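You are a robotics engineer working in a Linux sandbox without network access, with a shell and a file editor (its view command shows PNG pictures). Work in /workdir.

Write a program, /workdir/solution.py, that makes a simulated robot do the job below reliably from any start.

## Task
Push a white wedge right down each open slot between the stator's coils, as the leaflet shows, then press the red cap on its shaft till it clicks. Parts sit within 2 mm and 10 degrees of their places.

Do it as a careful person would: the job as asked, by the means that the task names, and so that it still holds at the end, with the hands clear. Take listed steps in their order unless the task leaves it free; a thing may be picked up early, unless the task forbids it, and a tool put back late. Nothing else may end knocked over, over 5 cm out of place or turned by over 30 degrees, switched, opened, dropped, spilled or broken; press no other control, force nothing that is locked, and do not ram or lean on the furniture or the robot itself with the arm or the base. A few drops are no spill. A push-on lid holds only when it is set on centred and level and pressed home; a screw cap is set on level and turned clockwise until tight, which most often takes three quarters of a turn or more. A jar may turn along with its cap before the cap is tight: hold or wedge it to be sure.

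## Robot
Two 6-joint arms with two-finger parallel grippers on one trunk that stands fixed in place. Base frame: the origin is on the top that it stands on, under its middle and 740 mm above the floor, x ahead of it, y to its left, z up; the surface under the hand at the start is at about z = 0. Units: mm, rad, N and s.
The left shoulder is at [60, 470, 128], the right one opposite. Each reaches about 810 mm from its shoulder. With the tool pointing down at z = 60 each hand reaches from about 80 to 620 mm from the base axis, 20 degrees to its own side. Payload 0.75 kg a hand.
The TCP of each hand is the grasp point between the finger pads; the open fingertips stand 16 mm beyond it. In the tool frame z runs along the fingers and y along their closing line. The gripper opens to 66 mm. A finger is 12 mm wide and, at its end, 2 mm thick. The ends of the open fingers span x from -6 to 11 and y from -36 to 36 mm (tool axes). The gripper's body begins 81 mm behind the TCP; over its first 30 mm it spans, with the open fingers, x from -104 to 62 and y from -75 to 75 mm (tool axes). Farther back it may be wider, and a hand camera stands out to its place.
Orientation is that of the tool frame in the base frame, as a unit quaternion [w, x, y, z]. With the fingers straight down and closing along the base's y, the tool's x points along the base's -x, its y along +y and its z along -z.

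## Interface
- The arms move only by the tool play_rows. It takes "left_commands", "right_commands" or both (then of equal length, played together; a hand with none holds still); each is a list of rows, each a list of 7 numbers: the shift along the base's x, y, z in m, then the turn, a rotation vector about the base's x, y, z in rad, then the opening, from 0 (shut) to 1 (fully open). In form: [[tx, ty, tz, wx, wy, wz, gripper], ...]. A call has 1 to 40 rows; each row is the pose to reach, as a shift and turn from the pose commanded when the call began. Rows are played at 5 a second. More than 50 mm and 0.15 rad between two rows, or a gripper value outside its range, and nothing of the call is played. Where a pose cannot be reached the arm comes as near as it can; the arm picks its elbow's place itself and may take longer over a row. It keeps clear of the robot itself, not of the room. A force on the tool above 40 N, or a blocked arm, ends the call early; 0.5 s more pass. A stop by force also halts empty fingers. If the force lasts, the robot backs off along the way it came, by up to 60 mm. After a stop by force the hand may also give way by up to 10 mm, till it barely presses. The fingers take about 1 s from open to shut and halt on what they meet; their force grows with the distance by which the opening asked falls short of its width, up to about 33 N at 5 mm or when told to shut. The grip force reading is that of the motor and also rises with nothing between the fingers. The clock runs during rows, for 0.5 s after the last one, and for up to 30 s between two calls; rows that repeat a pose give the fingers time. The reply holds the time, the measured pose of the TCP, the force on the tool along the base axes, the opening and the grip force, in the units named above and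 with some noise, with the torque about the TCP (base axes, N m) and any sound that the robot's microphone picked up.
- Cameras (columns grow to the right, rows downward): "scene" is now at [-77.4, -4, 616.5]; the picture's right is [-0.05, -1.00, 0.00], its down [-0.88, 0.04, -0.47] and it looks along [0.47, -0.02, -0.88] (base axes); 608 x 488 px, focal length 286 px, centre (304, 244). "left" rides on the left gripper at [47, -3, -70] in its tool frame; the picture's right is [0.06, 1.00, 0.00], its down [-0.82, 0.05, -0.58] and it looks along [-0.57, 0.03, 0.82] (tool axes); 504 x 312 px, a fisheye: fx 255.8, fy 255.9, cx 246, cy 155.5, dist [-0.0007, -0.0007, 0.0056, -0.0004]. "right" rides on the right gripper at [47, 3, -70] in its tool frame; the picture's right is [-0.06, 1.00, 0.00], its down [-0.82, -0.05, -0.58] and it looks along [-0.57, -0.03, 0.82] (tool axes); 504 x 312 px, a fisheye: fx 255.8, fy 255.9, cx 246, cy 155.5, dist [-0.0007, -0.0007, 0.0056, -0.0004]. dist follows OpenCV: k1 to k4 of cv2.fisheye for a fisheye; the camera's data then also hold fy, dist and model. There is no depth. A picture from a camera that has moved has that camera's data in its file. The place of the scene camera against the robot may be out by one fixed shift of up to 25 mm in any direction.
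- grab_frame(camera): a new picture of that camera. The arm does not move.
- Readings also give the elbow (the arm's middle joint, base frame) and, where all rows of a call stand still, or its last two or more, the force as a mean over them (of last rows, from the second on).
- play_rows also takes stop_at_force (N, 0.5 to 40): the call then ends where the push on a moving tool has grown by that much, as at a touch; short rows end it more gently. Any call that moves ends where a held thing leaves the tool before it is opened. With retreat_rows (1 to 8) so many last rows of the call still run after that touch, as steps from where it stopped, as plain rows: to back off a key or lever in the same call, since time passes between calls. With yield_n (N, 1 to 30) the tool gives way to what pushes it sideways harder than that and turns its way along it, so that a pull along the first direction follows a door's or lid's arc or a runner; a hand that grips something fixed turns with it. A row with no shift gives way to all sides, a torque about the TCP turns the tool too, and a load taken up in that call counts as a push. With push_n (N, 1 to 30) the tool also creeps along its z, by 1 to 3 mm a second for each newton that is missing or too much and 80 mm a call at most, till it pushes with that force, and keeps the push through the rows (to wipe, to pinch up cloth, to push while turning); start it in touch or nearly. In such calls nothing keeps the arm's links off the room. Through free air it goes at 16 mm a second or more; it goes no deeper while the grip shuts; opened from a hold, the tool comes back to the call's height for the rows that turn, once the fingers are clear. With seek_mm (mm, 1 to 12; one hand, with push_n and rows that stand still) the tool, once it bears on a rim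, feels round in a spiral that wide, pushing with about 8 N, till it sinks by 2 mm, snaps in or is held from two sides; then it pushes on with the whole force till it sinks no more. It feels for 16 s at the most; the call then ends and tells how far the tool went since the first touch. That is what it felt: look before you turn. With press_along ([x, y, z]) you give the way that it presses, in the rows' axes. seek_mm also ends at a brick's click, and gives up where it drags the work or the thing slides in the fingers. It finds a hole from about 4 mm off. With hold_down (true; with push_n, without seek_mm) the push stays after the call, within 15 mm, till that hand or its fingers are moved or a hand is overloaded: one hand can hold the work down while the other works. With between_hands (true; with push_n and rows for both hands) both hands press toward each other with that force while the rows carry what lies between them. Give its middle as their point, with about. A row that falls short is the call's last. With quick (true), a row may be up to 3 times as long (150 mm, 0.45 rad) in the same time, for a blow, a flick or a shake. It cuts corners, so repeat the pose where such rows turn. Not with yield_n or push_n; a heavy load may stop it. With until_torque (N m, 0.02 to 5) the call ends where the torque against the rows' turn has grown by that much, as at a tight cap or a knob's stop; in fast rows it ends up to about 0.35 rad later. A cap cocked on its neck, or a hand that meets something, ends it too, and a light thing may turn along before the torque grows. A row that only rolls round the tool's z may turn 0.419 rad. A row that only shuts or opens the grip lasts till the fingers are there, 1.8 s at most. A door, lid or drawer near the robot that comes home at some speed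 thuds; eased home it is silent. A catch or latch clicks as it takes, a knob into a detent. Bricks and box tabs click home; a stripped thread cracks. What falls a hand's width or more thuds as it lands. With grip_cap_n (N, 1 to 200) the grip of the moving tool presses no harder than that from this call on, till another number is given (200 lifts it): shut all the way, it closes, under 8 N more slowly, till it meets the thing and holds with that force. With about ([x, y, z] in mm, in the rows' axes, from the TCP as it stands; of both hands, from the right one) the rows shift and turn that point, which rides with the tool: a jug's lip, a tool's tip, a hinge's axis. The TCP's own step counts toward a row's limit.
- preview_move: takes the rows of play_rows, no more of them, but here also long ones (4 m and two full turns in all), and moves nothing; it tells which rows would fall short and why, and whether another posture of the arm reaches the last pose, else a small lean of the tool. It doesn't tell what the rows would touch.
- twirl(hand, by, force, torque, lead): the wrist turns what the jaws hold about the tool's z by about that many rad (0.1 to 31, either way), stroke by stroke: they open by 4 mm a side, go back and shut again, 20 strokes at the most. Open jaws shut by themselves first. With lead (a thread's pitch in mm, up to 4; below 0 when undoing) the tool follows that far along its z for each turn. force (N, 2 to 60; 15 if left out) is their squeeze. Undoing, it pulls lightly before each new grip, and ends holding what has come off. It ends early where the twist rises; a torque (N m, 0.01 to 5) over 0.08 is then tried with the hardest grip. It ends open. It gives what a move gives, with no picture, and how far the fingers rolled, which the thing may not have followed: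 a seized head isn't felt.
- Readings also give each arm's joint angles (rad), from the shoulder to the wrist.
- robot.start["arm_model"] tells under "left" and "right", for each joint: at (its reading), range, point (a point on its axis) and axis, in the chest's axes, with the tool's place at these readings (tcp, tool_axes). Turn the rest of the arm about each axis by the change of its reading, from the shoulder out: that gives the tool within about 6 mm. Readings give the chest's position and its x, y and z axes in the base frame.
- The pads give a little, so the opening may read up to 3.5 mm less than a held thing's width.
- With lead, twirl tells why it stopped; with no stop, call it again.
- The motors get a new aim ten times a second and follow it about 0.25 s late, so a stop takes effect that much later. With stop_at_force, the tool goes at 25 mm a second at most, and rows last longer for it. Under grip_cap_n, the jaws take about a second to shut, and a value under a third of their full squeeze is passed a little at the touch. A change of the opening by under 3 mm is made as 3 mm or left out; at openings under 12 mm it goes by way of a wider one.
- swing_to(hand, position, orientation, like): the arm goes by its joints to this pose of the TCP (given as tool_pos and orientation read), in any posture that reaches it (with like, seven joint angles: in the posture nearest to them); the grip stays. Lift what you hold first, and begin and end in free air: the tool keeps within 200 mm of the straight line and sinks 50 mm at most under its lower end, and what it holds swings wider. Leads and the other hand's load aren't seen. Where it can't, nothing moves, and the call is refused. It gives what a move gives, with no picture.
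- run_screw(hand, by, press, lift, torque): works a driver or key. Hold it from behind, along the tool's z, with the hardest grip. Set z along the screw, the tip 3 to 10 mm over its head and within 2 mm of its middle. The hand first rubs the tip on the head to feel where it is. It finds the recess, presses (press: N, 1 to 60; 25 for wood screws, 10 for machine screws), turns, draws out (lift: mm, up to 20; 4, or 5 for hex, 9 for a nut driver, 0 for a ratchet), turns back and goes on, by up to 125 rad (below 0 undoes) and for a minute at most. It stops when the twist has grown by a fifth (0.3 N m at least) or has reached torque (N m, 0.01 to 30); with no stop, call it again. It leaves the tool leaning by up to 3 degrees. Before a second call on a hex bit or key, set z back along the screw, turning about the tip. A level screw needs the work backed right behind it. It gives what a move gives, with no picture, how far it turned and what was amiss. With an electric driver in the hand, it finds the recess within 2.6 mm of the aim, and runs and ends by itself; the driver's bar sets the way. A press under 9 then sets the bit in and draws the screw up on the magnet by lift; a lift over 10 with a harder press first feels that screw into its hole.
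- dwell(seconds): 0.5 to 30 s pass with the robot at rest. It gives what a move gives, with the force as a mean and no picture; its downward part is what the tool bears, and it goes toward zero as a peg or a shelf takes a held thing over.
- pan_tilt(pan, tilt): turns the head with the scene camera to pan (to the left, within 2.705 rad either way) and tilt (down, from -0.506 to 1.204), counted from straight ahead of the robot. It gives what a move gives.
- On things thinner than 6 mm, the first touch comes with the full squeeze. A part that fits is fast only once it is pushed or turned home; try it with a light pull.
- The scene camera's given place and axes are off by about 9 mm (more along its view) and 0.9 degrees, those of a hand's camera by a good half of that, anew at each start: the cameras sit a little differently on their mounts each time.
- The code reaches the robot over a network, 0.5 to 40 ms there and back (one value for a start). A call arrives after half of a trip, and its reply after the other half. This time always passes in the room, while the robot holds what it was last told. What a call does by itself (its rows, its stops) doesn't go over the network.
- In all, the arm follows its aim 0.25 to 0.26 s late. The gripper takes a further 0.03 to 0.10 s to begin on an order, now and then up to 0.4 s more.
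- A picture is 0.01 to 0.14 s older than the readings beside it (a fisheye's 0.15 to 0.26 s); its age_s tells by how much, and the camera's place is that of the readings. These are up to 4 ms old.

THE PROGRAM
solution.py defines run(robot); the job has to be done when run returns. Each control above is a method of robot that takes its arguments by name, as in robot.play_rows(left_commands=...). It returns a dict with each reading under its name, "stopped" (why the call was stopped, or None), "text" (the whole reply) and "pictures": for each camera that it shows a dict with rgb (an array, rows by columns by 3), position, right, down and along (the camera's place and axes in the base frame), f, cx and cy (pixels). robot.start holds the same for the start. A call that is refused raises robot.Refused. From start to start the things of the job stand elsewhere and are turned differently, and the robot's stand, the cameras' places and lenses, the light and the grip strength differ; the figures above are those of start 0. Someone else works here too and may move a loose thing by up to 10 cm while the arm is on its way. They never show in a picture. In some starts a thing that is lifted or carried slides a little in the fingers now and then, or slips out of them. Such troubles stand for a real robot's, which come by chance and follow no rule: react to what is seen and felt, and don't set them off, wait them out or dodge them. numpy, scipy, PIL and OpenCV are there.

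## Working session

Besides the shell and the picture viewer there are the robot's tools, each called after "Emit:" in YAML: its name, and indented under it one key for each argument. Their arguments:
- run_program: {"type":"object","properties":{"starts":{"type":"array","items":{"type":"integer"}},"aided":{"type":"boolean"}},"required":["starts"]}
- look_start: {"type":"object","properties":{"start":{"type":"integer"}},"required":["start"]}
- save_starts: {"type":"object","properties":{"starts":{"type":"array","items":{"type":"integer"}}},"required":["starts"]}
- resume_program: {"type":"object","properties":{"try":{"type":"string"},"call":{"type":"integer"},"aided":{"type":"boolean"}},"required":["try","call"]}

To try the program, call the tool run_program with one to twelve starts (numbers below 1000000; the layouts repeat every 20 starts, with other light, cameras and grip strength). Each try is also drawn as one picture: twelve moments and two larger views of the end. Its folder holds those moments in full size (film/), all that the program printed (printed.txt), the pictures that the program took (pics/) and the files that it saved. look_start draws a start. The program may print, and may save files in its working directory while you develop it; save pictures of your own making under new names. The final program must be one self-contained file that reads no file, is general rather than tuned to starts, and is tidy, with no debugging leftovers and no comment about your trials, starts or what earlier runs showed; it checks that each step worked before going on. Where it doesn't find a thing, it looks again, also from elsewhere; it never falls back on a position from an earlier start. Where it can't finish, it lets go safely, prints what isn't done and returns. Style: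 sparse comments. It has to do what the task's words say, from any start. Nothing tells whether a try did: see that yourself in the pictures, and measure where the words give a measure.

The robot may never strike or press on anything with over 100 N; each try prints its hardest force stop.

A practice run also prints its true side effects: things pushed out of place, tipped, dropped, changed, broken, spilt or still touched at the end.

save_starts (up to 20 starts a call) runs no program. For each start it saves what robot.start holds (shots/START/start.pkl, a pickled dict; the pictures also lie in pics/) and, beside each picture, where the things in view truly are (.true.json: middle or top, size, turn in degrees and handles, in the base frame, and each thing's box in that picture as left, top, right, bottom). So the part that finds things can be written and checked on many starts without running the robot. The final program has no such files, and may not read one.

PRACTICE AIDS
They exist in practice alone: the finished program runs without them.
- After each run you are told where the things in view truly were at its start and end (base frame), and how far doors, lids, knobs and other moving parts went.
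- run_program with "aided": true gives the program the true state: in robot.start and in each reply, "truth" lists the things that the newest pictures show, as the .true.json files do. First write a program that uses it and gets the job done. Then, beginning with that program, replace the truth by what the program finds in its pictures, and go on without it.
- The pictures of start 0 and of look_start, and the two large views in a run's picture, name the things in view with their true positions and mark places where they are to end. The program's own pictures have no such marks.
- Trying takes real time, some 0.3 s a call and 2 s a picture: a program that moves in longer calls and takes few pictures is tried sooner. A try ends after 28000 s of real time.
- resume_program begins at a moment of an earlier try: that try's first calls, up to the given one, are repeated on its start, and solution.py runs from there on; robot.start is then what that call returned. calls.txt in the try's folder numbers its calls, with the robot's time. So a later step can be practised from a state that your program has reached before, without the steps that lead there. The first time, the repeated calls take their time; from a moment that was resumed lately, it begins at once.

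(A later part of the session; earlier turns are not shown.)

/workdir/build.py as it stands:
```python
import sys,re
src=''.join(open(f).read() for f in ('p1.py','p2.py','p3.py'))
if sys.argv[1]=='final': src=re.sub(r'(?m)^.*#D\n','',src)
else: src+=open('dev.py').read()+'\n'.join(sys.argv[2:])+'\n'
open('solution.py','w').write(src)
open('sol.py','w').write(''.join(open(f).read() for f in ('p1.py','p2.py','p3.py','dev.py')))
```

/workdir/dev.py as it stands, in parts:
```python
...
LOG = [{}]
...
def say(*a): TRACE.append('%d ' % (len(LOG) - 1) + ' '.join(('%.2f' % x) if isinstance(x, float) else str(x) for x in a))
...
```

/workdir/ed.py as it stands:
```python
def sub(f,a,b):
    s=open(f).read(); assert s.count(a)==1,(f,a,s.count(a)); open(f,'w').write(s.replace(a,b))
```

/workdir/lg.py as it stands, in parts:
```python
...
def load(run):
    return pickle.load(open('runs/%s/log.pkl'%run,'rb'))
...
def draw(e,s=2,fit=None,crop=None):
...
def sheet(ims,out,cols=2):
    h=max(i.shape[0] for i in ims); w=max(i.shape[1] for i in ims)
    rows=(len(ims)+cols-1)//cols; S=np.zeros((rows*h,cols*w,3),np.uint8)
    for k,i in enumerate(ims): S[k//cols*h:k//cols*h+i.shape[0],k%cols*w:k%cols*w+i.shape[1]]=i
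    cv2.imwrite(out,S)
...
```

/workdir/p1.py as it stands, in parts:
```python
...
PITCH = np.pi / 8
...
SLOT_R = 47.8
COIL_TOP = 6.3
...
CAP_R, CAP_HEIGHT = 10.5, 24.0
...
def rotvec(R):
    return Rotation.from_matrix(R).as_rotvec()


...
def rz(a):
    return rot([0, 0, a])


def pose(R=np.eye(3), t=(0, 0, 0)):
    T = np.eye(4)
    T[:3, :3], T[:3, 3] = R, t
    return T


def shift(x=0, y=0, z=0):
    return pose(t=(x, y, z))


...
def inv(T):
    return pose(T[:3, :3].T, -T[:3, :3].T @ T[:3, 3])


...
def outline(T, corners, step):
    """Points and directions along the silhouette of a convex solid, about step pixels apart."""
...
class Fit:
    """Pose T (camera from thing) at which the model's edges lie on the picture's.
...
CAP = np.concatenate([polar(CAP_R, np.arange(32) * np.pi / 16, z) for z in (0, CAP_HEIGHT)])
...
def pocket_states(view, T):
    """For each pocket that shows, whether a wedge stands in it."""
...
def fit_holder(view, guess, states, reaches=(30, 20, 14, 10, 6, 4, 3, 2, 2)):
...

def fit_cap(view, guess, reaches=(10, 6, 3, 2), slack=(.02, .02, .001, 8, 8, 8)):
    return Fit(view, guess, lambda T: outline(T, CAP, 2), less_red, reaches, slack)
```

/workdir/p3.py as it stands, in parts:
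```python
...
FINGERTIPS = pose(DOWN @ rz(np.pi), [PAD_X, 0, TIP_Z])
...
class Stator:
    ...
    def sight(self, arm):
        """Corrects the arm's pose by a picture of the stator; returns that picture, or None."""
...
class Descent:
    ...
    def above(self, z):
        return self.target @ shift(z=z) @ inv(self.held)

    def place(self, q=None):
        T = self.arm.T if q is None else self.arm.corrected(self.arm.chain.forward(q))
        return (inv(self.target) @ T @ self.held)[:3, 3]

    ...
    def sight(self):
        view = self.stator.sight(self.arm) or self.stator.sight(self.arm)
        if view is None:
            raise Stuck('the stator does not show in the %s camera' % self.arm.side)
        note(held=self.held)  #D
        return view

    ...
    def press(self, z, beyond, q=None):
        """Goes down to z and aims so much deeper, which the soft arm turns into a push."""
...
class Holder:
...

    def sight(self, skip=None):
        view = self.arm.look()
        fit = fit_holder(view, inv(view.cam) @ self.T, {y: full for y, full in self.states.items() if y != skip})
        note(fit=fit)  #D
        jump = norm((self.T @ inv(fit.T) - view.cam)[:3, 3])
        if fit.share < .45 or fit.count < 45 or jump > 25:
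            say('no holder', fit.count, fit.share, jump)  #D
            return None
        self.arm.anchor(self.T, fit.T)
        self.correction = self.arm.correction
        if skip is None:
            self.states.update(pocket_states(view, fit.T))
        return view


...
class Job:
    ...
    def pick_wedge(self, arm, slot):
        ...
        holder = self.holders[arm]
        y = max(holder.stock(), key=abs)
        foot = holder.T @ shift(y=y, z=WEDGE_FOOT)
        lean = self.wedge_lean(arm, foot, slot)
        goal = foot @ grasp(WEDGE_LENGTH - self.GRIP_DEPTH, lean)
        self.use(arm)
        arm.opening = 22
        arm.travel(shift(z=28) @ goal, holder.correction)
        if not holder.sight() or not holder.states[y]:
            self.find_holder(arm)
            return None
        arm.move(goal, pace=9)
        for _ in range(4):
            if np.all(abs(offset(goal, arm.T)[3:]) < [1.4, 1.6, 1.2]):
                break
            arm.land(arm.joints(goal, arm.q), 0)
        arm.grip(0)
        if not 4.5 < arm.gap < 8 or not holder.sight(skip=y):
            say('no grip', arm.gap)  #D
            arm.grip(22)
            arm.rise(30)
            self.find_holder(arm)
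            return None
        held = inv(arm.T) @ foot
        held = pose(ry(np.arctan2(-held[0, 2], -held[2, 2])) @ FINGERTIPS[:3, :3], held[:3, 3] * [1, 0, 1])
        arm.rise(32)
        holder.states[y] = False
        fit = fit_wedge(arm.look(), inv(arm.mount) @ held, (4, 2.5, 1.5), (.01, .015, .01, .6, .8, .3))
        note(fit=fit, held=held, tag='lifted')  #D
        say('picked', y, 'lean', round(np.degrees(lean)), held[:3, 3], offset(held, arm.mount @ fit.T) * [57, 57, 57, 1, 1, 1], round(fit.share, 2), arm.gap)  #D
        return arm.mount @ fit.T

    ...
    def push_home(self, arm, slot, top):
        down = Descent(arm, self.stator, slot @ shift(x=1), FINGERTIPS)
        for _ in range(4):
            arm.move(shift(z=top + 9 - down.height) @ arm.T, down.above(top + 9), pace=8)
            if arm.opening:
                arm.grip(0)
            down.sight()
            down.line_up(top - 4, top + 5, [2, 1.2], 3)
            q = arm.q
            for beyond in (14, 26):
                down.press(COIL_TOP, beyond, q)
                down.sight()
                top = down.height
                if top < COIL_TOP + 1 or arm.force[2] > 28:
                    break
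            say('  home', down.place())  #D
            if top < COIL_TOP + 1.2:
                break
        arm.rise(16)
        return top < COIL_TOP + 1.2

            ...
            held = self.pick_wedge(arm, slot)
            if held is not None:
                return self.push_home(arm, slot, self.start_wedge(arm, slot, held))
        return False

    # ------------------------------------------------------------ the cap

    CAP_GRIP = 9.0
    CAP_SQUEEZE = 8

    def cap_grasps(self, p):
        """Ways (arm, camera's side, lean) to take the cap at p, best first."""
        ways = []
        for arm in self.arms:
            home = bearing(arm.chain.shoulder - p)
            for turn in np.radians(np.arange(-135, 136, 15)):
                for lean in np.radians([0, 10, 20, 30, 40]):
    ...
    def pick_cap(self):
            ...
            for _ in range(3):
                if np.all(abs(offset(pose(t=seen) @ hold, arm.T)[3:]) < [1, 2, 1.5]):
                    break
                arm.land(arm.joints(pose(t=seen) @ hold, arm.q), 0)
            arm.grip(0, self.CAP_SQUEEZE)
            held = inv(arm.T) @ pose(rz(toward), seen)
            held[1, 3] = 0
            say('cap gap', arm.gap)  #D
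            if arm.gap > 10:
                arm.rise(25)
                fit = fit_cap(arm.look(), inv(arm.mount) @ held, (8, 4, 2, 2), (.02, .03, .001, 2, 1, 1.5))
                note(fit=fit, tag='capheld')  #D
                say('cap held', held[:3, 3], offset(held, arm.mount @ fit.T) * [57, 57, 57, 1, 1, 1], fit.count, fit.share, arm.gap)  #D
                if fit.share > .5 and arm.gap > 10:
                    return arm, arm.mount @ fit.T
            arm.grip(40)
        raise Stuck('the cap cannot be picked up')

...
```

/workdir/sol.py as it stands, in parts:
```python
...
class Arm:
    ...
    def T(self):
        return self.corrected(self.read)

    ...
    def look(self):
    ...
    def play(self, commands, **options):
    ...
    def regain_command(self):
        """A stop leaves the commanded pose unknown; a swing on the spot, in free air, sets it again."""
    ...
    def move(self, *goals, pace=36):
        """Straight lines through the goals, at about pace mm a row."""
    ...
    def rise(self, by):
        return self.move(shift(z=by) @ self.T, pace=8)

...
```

View /workdir/pics/v.png

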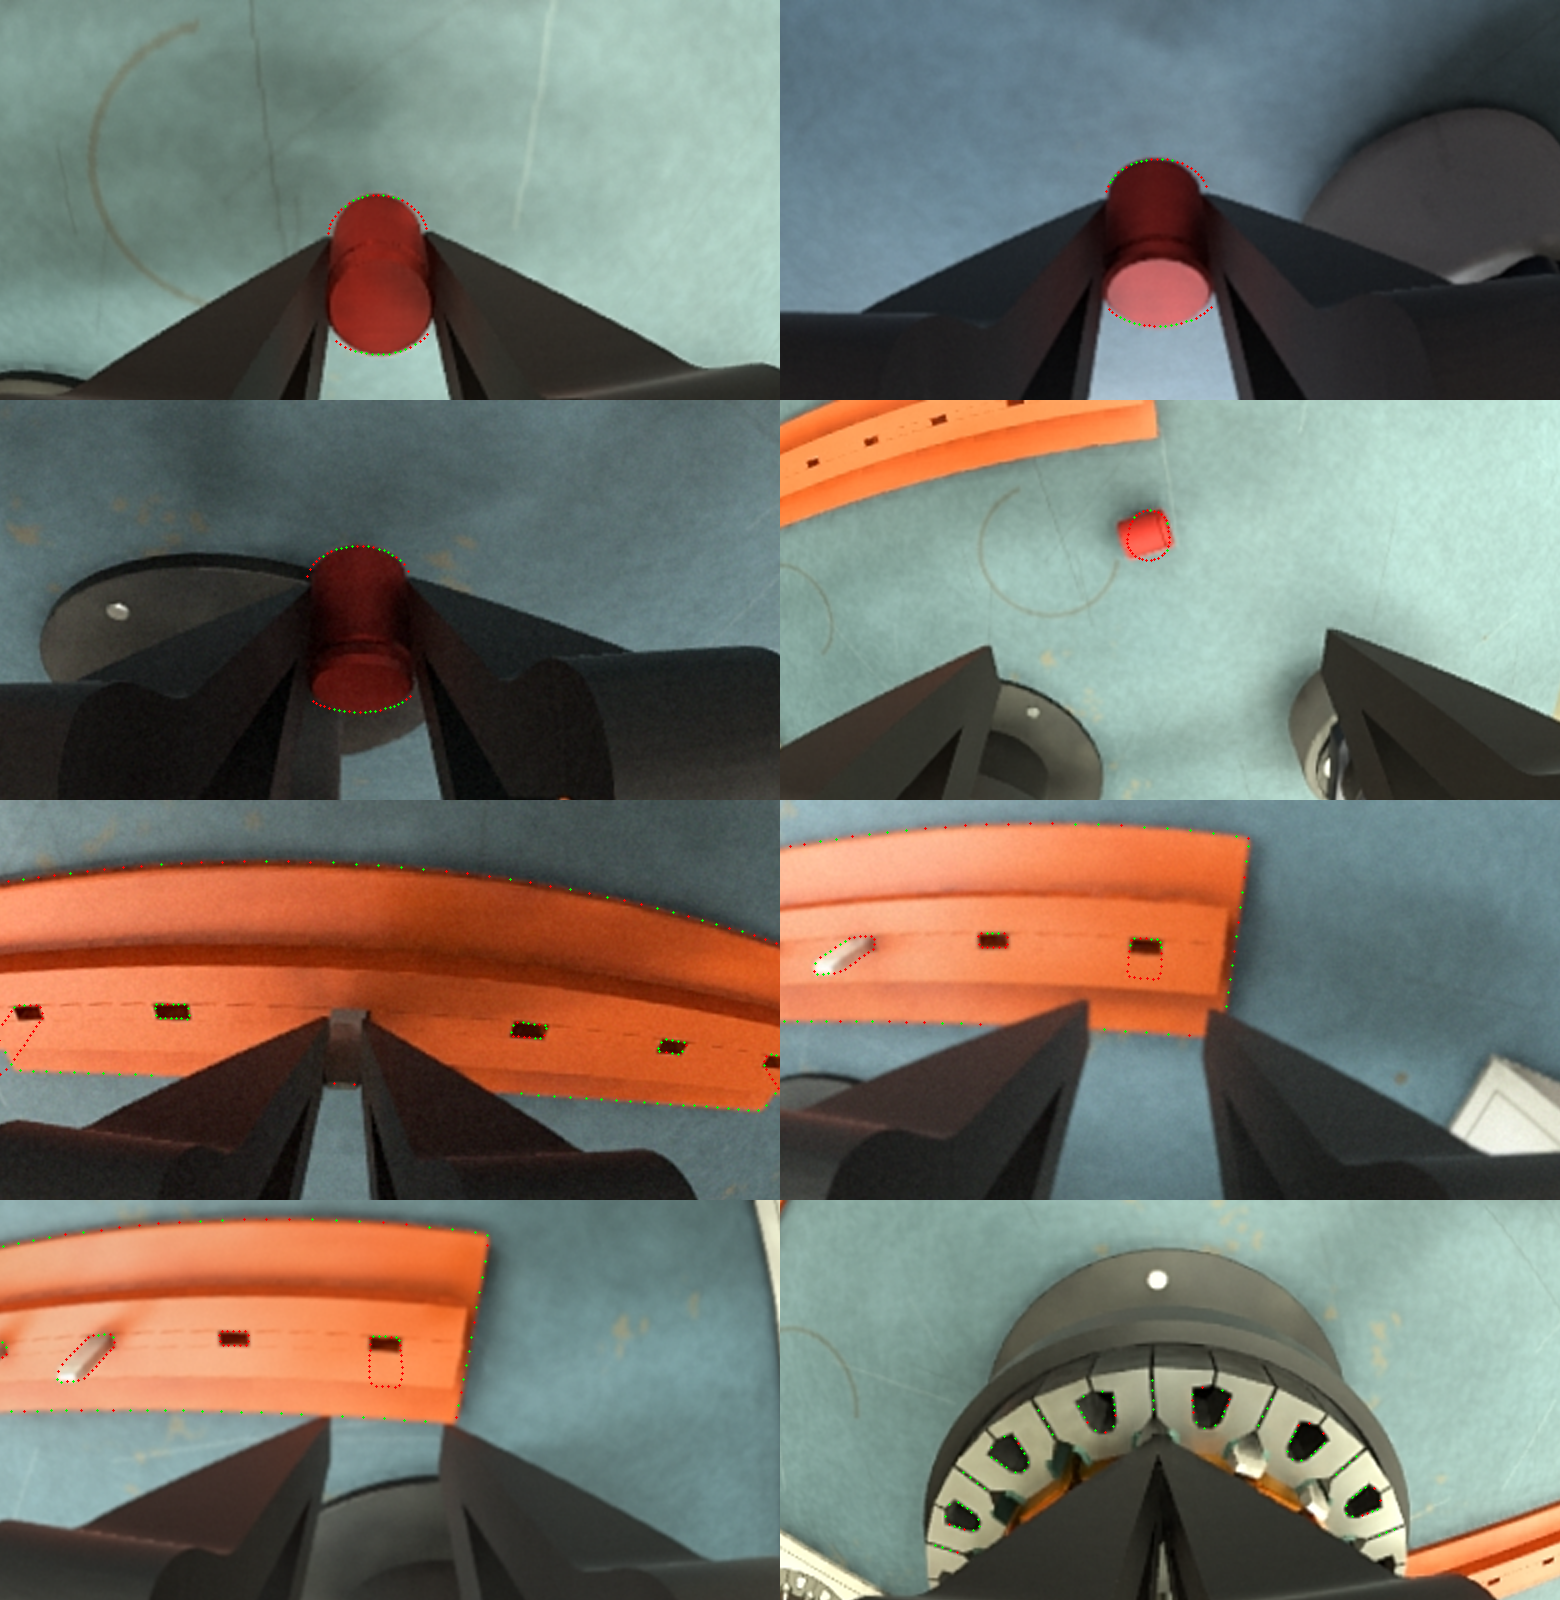

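```bash
cd /workdir && sed -n 236,243p runs/013_start5/calls.txt | cut -c1-150; python3 - <<'EOF'
from lg import *
st,L=load('013_start5')
open('solution.py','w').write('''
ROWS=%r
def run(robot):
    print(robot.start.get('time_s'))
    r=robot.play_rows(right_commands=ROWS)
    print(r['time_s'],r['right_tool_pos'],r['right_contact_force'],r['stopped'])
'''%L[241]['kw']['right_commands'])
print(L[239]['r']['text']); print(L[240]['r']['text'])
EOF
```

```text
236 315.9 s play_rows
237 316.8 s play_rows
238 316.8 s grab_frame
239 319.8 s play_rows
240 319.8 s grab_frame
241 320.4 s play_rows
242 322.1 s play_rows
243 322.9 s swing_to
time_s: 319.8
left_tool_pos: [334.5, 370.2, 261.2]
left_orientation: [-0.005, 0.705, 0.709, -0.013]
left_contact_force: [-8.4, 2.1, -7.3]
left_wrist_torque: [-0.16, -0.33, -0.02]
left_finger_gap: 65.4
left_finger_force: 0.0
left_joint angles: [0.337, -0.204, 0.0, 1.684, 0.017, 1.684, -1.227]
left_elbow: [58.1, 470.9, 434.0]
right_tool_pos: [232.0, -37.9, 135.0]
right_orientation: [-0.039, -0.388, 0.92, -0.023]
right_contact_force: [-5.3, -15.2, 13.3]
right_wrist_torque: [0.29, -0.23, -0.03]
right_finger_gap: 0.0
right_finger_force: 24.5
right_joint angles: [1.182, 0.454, 0.0, 1.241, 0.023, 1.534, 0.38]
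right_elbow: [130.1, -299.0, 371.0]
right joints allow a turn about the tool's z of: [2.618, -3.316]
chest position: [0.0, -0.0, 127.9]
chest axes: [[1.0, 0.0, 0.0001], [0.0, 1.0, 0.0], [-0.0001, 0.0, 1.0]]
head pan, tilt: [0.002, 1.1]
taken
```

Emit:
resume_program:
  try: "013_start5"
  call: 240
  aided: true

```text
start 5: the program ran to its end; ended at 320 s after 1 calls; force stops 1, the hardest at 102 N; side effects: wg wedge8 is still touched; picture: runs/014_start5/film.png
truly, at the start (base frame, mm): hard slot wedge middle [121.0, 229.0, 22.0], turned -119.0 degrees; hard slot wedge middle [156.0, 210.0, 22.0], turned -119.0 degrees; hard slot wedge middle [191.0, 190.0, 22.0], turned -119.0 degrees; hard slot wedge middle [226.0, 171.0, 22.0], turned -119.0 degrees; hard slot wedge middle [261.0, 152.0, 22.0], turned -119.0 degrees; hard slot wedge middle [296.0, 132.0, 22.0], turned -119.0 degrees; hard slot wedge middle [127.0, -225.0, 22.0], turned -95.0 degrees; hard slot wedge middle [166.0, -229.0, 22.0], turned -95.0 degrees; hard slot wedge middle [206.0, -232.0, 22.0], turned -95.0 degrees; hard slot wedge middle [246.0, -235.0, 22.0], turned -95.0 degrees; hard slot wedge middle [286.0, -238.0, 22.0], turned -95.0 degrees; shaft cap middle [140.0, -141.0, 12.0], turned 4.0 degrees; half-wedged stator middle [260.0, 0.0, 74.0], turned -90.0 degrees; wedge holder middle [226.0, -233.0, 8.0], turned -95.0 degrees; wedge holder middle [208.0, 181.0, 8.0], turned -119.0 degrees; wedging leaflet middle [526.0, 40.0, 133.0], turned -81.0 degrees
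truly, at the end (base frame, mm): hard slot wedge middle [259.0, 48.0, 101.0], turned -89.0 degrees; hard slot wedge middle [225.0, 34.0, 101.0], turned -44.0 degrees; hard slot wedge middle [212.0, 0.0, 101.0], turned 1.0 degrees; hard slot wedge middle [215.0, 18.0, 101.0], turned -22.0 degrees; hard slot wedge middle [215.0, -18.0, 101.0], turned -157.0 degrees; hard slot wedge middle [226.0, -33.0, 101.0], turned -135.0 degrees; hard slot wedge middle [206.0, -232.0, 22.0], turned -94.0 degrees; hard slot wedge middle [246.0, -235.0, 22.0], turned -94.0 degrees; hard slot wedge middle [286.0, -238.0, 22.0], turned -94.0 degrees; shaft cap middle [140.0, -141.0, 12.0], turned 4.0 degrees; half-wedged stator middle [259.0, 1.0, 74.0], turned -89.0 degrees; wedge holder middle [226.0, -234.0, 8.0], turned -94.0 degrees; wedge holder middle [208.0, 181.0, 8.0], turned -119.0 degrees; wedging leaflet middle [526.0, 40.0, 133.0], turned -81.0 degrees
319.8
320.4 [237.7, -39.2, 134.8] [3.2, 5.2, 2.1] stopped in row 1 (right hand): the force on the tool passed its limit at 102 N (the readings are from after the stop); the commanded pose is now the measured one
```

```bash
cd /workdir && python3 - <<'EOF'
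from lg import *
st,L=load('013_start5')
open('solution.py','w').write('''
import numpy as np
ROWS=%r
def run(robot):
    def p(r): print(r['time_s'],r['right_tool_pos'],r['right_contact_force'],r['right_finger_gap'],r['right_finger_force'],r['stopped'])
    p(robot.play_rows(right_commands=[[0]*7]))
    p(robot.dwell(seconds=.5))
    p(robot.play_rows(right_commands=[[0]*7]*5))
    p(robot.play_rows(right_commands=ROWS))
'''%L[241]['kw']['right_commands'])
EOF
```

```text
(no output)
```

Emit:
resume_program:
  try: "013_start5"
  call: 240
  aided: true

```text
start 5: the program ran to its end; ended at 325 s after 4 calls; force stops 1, the hardest at 102 N; side effects: none; picture: runs/015_start5/film.png
truly, at the start (base frame, mm): hard slot wedge middle [121.0, 229.0, 22.0], turned -119.0 degrees; hard slot wedge middle [156.0, 210.0, 22.0], turned -119.0 degrees; hard slot wedge middle [191.0, 190.0, 22.0], turned -119.0 degrees; hard slot wedge middle [226.0, 171.0, 22.0], turned -119.0 degrees; hard slot wedge middle [261.0, 152.0, 22.0], turned -119.0 degrees; hard slot wedge middle [296.0, 132.0, 22.0], turned -119.0 degrees; hard slot wedge middle [127.0, -225.0, 22.0], turned -95.0 degrees; hard slot wedge middle [166.0, -229.0, 22.0], turned -95.0 degrees; hard slot wedge middle [206.0, -232.0, 22.0], turned -95.0 degrees; hard slot wedge middle [246.0, -235.0, 22.0], turned -95.0 degrees; hard slot wedge middle [286.0, -238.0, 22.0], turned -95.0 degrees; shaft cap middle [140.0, -141.0, 12.0], turned 4.0 degrees; half-wedged stator middle [260.0, 0.0, 74.0], turned -90.0 degrees; wedge holder middle [226.0, -233.0, 8.0], turned -95.0 degrees; wedge holder middle [208.0, 181.0, 8.0], turned -119.0 degrees; wedging leaflet middle [526.0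, 40.0, 133.0], turned -81.0 degrees
truly, at the end (base frame, mm): hard slot wedge middle [225.0, 34.0, 101.0], turned -44.0 degrees; hard slot wedge middle [212.0, 0.0, 101.0], turned 1.0 degrees; hard slot wedge middle [215.0, 18.0, 101.0], turned -22.0 degrees; hard slot wedge middle [215.0, -18.0, 101.0], turned -157.0 degrees; hard slot wedge middle [226.0, -33.0, 101.0], turned -135.0 degrees; hard slot wedge middle [206.0, -232.0, 22.0], turned -94.0 degrees; hard slot wedge middle [246.0, -235.0, 22.0], turned -94.0 degrees; hard slot wedge middle [286.0, -238.0, 22.0], turned -94.0 degrees; shaft cap middle [140.0, -141.0, 12.0], turned 4.0 degrees; half-wedged stator middle [259.0, 1.0, 74.0], turned -89.0 degrees; wedge holder middle [226.0, -234.0, 8.0], turned -94.0 degrees; wedge holder middle [208.0, 181.0, 8.0], turned -119.0 degrees; wedging leaflet middle [526.0, 40.0, 133.0], turned -81.0 degrees
320.4 [237.6, -39.4, 134.7] [4.5, 6.6, 2.8] 0.0 0.0 stopped in row 1 (right hand): the force on the tool passed its limit at 102 N (the readings are from after the stop); the commanded pose is now the measured one
321.4 [237.6, -39.4, 134.7] [5.9, 9.0, 3.1] 0.0 0.0 None
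322.9 [237.6, -39.4, 134.7] [5.0, 7.9, 3.1] 0.0 0.1 None
324.6 [236.7, -36.4, 175.1] [0.5, 0.7, -8.1] 0.0 0.0 None
```

```bash
cd /workdir && cat > solution.py <<'EOF'
import numpy as np
def run(robot):
    def p(r): print(r['time_s'],r['right_tool_pos'],r['right_contact_force'],r['right_finger_gap'],r['right_finger_force'],r['stopped'])
    p(robot.dwell(seconds=.5))
    p(robot.dwell(seconds=1.5))
    p(robot.play_rows(right_commands=[[0]*7]))
    p(robot.play_rows(right_commands=[[0]*7]*5))
EOF
```

```text
(no output)
```

Emit:
resume_program:
  try: "013_start5"
  call: 240
  aided: true

```text
start 5: the program ran to its end; ended at 325 s after 4 calls; force stops 1, the hardest at 102 N; side effects: wg wedge8 is still touched; picture: runs/016_start5/film.png
truly, at the start (base frame, mm): hard slot wedge middle [121.0, 229.0, 22.0], turned -119.0 degrees; hard slot wedge middle [156.0, 210.0, 22.0], turned -119.0 degrees; hard slot wedge middle [191.0, 190.0, 22.0], turned -119.0 degrees; hard slot wedge middle [226.0, 171.0, 22.0], turned -119.0 degrees; hard slot wedge middle [261.0, 152.0, 22.0], turned -119.0 degrees; hard slot wedge middle [296.0, 132.0, 22.0], turned -119.0 degrees; hard slot wedge middle [127.0, -225.0, 22.0], turned -95.0 degrees; hard slot wedge middle [166.0, -229.0, 22.0], turned -95.0 degrees; hard slot wedge middle [206.0, -232.0, 22.0], turned -95.0 degrees; hard slot wedge middle [246.0, -235.0, 22.0], turned -95.0 degrees; hard slot wedge middle [286.0, -238.0, 22.0], turned -95.0 degrees; shaft cap middle [140.0, -141.0, 12.0], turned 4.0 degrees; half-wedged stator middle [260.0, 0.0, 74.0], turned -90.0 degrees; wedge holder middle [226.0, -233.0, 8.0], turned -95.0 degrees; wedge holder middle [208.0, 181.0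, 8.0], turned -119.0 degrees; wedging leaflet middle [526.0, 40.0, 133.0], turned -81.0 degrees
truly, at the end (base frame, mm): hard slot wedge middle [212.0, 0.0, 101.0], turned 1.0 degrees; hard slot wedge middle [215.0, 18.0, 101.0], turned -22.0 degrees; hard slot wedge middle [215.0, -18.0, 101.0], turned -157.0 degrees; hard slot wedge middle [226.0, -33.0, 101.0], turned -135.0 degrees; hard slot wedge middle [206.0, -232.0, 22.0], turned -94.0 degrees; hard slot wedge middle [246.0, -235.0, 22.0], turned -94.0 degrees; hard slot wedge middle [286.0, -238.0, 22.0], turned -94.0 degrees; shaft cap middle [140.0, -141.0, 12.0], turned 4.0 degrees; half-wedged stator middle [259.0, 1.0, 74.0], turned -89.0 degrees; wedge holder middle [226.0, -234.0, 8.0], turned -94.0 degrees; wedge holder middle [208.0, 181.0, 8.0], turned -119.0 degrees; wedging leaflet middle [526.0, 40.0, 133.0], turned -81.0 degrees
320.4 [237.6, -39.4, 134.7] [4.5, 6.6, 2.8] 0.0 0.0 stopped (right hand): the force on the tool passed its limit at 102 N (the readings are from after the stop); the commanded pose is now the measured one
322.4 [237.6, -39.4, 134.7] [5.9, 9.0, 3.1] 0.0 0.0 None
323.1 [237.6, -39.4, 134.7] [5.0, 7.9, 3.1] 0.0 0.1 None
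324.6 [237.6, -39.4, 134.7] [4.6, 7.9, 3.7] 0.0 0.0 None
```

```bash
cd /workdir && python3 - <<'EOF'
from lg import *
st,L=load('013_start5')
open('solution.py','w').write('''
import numpy as np
ROWS=%r
def run(robot):
    def p(r): print(r['time_s'],r['right_tool_pos'],r['right_contact_force'],r['right_finger_gap'],r['right_finger_force'],r['stopped'])
    p(robot.play_rows(right_commands=ROWS+ROWS[-1:]*15))
    p(robot.dwell(seconds=.5))
'''%L[239]['kw']['right_commands'])
EOF
```

```text
(no output)
```

Emit:
resume_program:
  try: "013_start5"
  call: 238
  aided: true

```text
start 5: the program ran to its end; ended at 324 s after 2 calls; force stops 0; side effects: wg wedge8 is still touched; picture: runs/017_start5/film.png
truly, at the start (base frame, mm): hard slot wedge middle [121.0, 229.0, 22.0], turned -119.0 degrees; hard slot wedge middle [156.0, 210.0, 22.0], turned -119.0 degrees; hard slot wedge middle [191.0, 190.0, 22.0], turned -119.0 degrees; hard slot wedge middle [226.0, 171.0, 22.0], turned -119.0 degrees; hard slot wedge middle [261.0, 152.0, 22.0], turned -119.0 degrees; hard slot wedge middle [296.0, 132.0, 22.0], turned -119.0 degrees; hard slot wedge middle [127.0, -225.0, 22.0], turned -95.0 degrees; hard slot wedge middle [166.0, -229.0, 22.0], turned -95.0 degrees; hard slot wedge middle [206.0, -232.0, 22.0], turned -95.0 degrees; hard slot wedge middle [246.0, -235.0, 22.0], turned -95.0 degrees; hard slot wedge middle [286.0, -238.0, 22.0], turned -95.0 degrees; shaft cap middle [140.0, -141.0, 12.0], turned 4.0 degrees; half-wedged stator middle [260.0, 0.0, 74.0], turned -90.0 degrees; wedge holder middle [226.0, -233.0, 8.0], turned -95.0 degrees; wedge holder middle [208.0, 181.0, 8.0], turned -119.0 degrees; wedging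 leaflet middle [526.0, 40.0, 133.0], turned -81.0 degrees
truly, at the end (base frame, mm): hard slot wedge middle [260.0, 47.0, 101.0], turned -90.0 degrees; hard slot wedge middle [226.0, 33.0, 101.0], turned -45.0 degrees; hard slot wedge middle [213.0, 0.0, 101.0], turned 0.0 degrees; hard slot wedge middle [216.0, 18.0, 101.0], turned -22.0 degrees; hard slot wedge middle [216.0, -18.0, 101.0], turned -157.0 degrees; hard slot wedge middle [227.0, -34.0, 101.0], turned -133.0 degrees; hard slot wedge middle [206.0, -232.0, 22.0], turned -94.0 degrees; hard slot wedge middle [246.0, -235.0, 22.0], turned -94.0 degrees; hard slot wedge middle [286.0, -238.0, 22.0], turned -94.0 degrees; shaft cap middle [140.0, -141.0, 12.0], turned 4.0 degrees; half-wedged stator middle [260.0, 0.0, 74.0], turned -90.0 degrees; wedge holder middle [226.0, -234.0, 8.0], turned -94.0 degrees; wedge holder middle [208.0, 181.0, 8.0], turned -119.0 degrees; wedging leaflet middle [526.0, 40.0, 133.0], turned -81.0 degrees
322.8 [231.7, -37.9, 135.4] [-5.5, -10.9, 15.7] 0.0 24.9 None
323.8 [231.7, -37.9, 135.4] [-3.6, -11.5, 13.9] 0.0 23.9 None
```

```bash
cd /workdir && python3 - <<'EOF'
from lg import *
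st,L=load('013_start5')
for i in (230,233,238,240,245):
    print(i,[(t['centre'],t['yaw'],t['tilt'],t['foot_top_z']) for t in L[i]['r']['truth'] if 'stator' in t['name'] or ('slot wedge' in t['name'] and abs(t['centre'][0]-226)<4 and abs(t['centre'][1]+34)<4)])
for i in (238,240):
    e=L[i]; T=inv(e['mount']@e['fit']['T']); S=pose(rz(10*PITCH))@shift(x=SLOT_R)
    P=inv(S)@T@FINGERTIPS; print(P[:3,3],np.degrees(rotvec(P[:3,:3])))
ims=[]
for i in (230,233,238,240):
    e=dict(L[i]); e['fit']=None; ims.append(draw(e,6,crop=(200,70,300,160)))
sheet(ims,'pics/v.png',2)
EOF
```

```text
230 [([227.0, -34.0, 132.0], -136.0, 1, [116.0, 147.0]), ([260.0, 0.0, 74.0], -90.0, 0, [10.0, 138.0])]
233 [([226.0, -34.0, 112.0], -135.0, 1, [97.0, 128.0]), ([260.0, 0.0, 74.0], -90.0, 0, [10.0, 138.0])]
238 [([226.0, -34.0, 112.0], -135.0, 1, [97.0, 128.0]), ([260.0, 0.0, 74.0], -90.0, 0, [10.0, 138.0])]
240 [([227.0, -34.0, 100.0], -135.0, 2, [85.0, 116.0]), ([260.0, 0.0, 74.0], -90.0, 0, [10.0, 138.0])]
245 [([226.0, -33.0, 101.0], -135.0, 1, [85.0, 116.0]), ([259.0, 1.0, 74.0], -90.0, 0, [10.0, 138.0])]
[ 0.8  -0.53 28.58] [-0.01 -0.12 -0.14]
[-0.2  -0.68  6.7 ] [ 0.92 -2.26 -0.09]
```

View /workdir/pics/v.png

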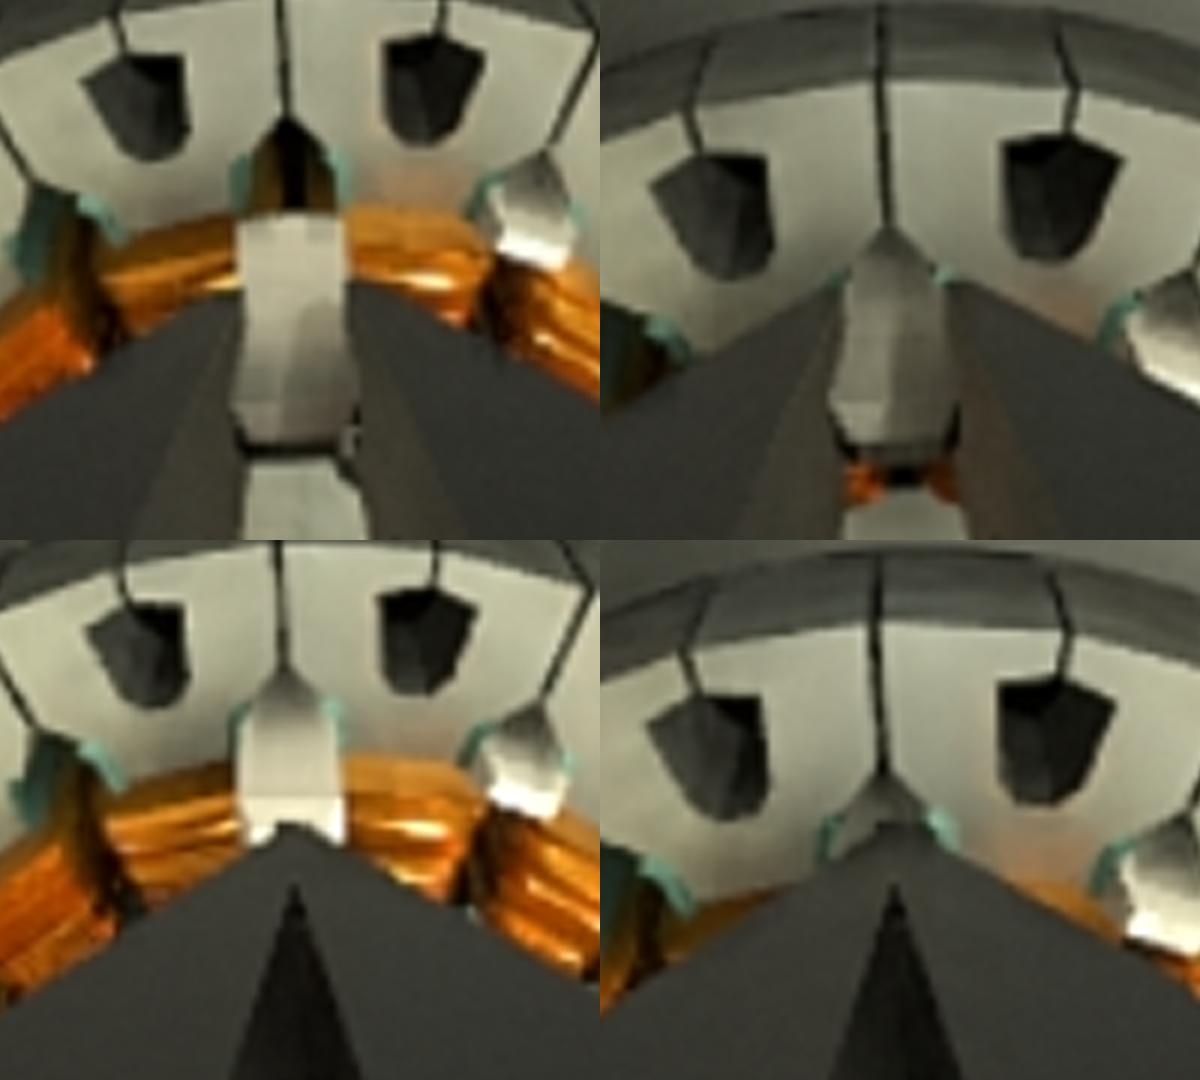

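```bash
cd /workdir && python3 - <<'EOF'
from ed import sub
sub('p1.py',"""def fit_cap(view, guess, reaches=(10, 6, 3, 2), slack=(.02, .02, .001, 8, 8, 8)):
    return Fit(view, guess, lambda T: outline(T, CAP, 2), less_red, reaches, slack)
""","""def fit_cap(view, guess, reaches=(10, 6, 3, 2), slack=(.02, .02, .001, 8, 8, 8), width=2 * CAP_R):
    shape = CAP * [1, width / (2 * CAP_R), 1]
    return Fit(view, guess, lambda T: outline(T, shape, 2), less_red, reaches, slack)
""")
sub('p3.py',"""    def sight(self, skip=None):
        view = self.arm.look()
        fit = fit_holder(view, inv(view.cam) @ self.T, {y: full for y, full in self.states.items() if y != skip})
""","""    def sight(self, pocket):
        \"\"\"Corrects the arm's pose by a picture of the holder; False if that or the pocket's wedge is gone.\"\"\"
        view = self.arm.look()
        fit = fit_holder(view, inv(view.cam) @ self.T,
                         {y: full for y, full in self.states.items() if y != pocket or self.arm.opening})
""")
sub('p3.py',"""fit.share < .45 or fit.count < 45 or jump > 25:
            say('no holder', fit.count, fit.share, jump)  #D
            return None
""","""fit.share < .3 or fit.count < 40 or jump > 25:
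            say('no holder', fit.count, fit.share, jump)  #D
            return False
""")
sub('p3.py',"""        if skip is None:
            self.states.update(pocket_states(view, fit.T))
        return view
""","""        return pocket_states(view, fit.T).get(pocket, True)
""")
sub('p3.py',"if not holder.sight() or not holder.states[y]:","if not holder.sight(y):")
sub('p3.py',"        if not 4.5 < arm.gap < 8 or not holder.sight(skip=y):","        if not 4.5 < arm.gap < 8:")
sub('p3.py',"        held = inv(arm.T) @ foot\n","        holder.sight(y)\n        held = inv(arm.T) @ foot\n")
sub('p3.py',"CAP_SQUEEZE = 8","CAP_SQUEEZE = 3")
sub('p3.py',"(.02, .03, .001, 2, 1, 1.5))","(.02, .03, .001, 2, 1, 1.5), arm.gap + .2)")
sub('p3.py',"""                if fit.share > .5 and arm.gap > 10:
                    return arm, arm.mount @ fit.T
""","""                if arm.gap > 10:
                    return arm, arm.mount @ fit.T if fit.share > .3 else held
""")
sub('p3.py',"""        arm.rise(16)
        return top""","""        stress(arm, down)  #D
        arm.rise(16)
        return top""")
open('dev.py','a').write('''
def stress(arm, down):
    rng = np.random.default_rng(len(LOG))
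    for b in STRESS:
        arm.move(down.above(14), pace=8)
        arm.regain_command()
        arm.move(shift(*rng.uniform(-1, 1, 2)) @ down.above(11), pace=8)
        down.press(COIL_TOP, b)
        arm.play([arm.command] * 25)
        say('stress', b, down.place(), arm.force.round(0))
STRESS = ()
''')
EOF
python3 build.py dev LIMIT=2 "STRESS=(6,14,24)*3" && python3 -c "import solution"
```

```text
(no output)
```

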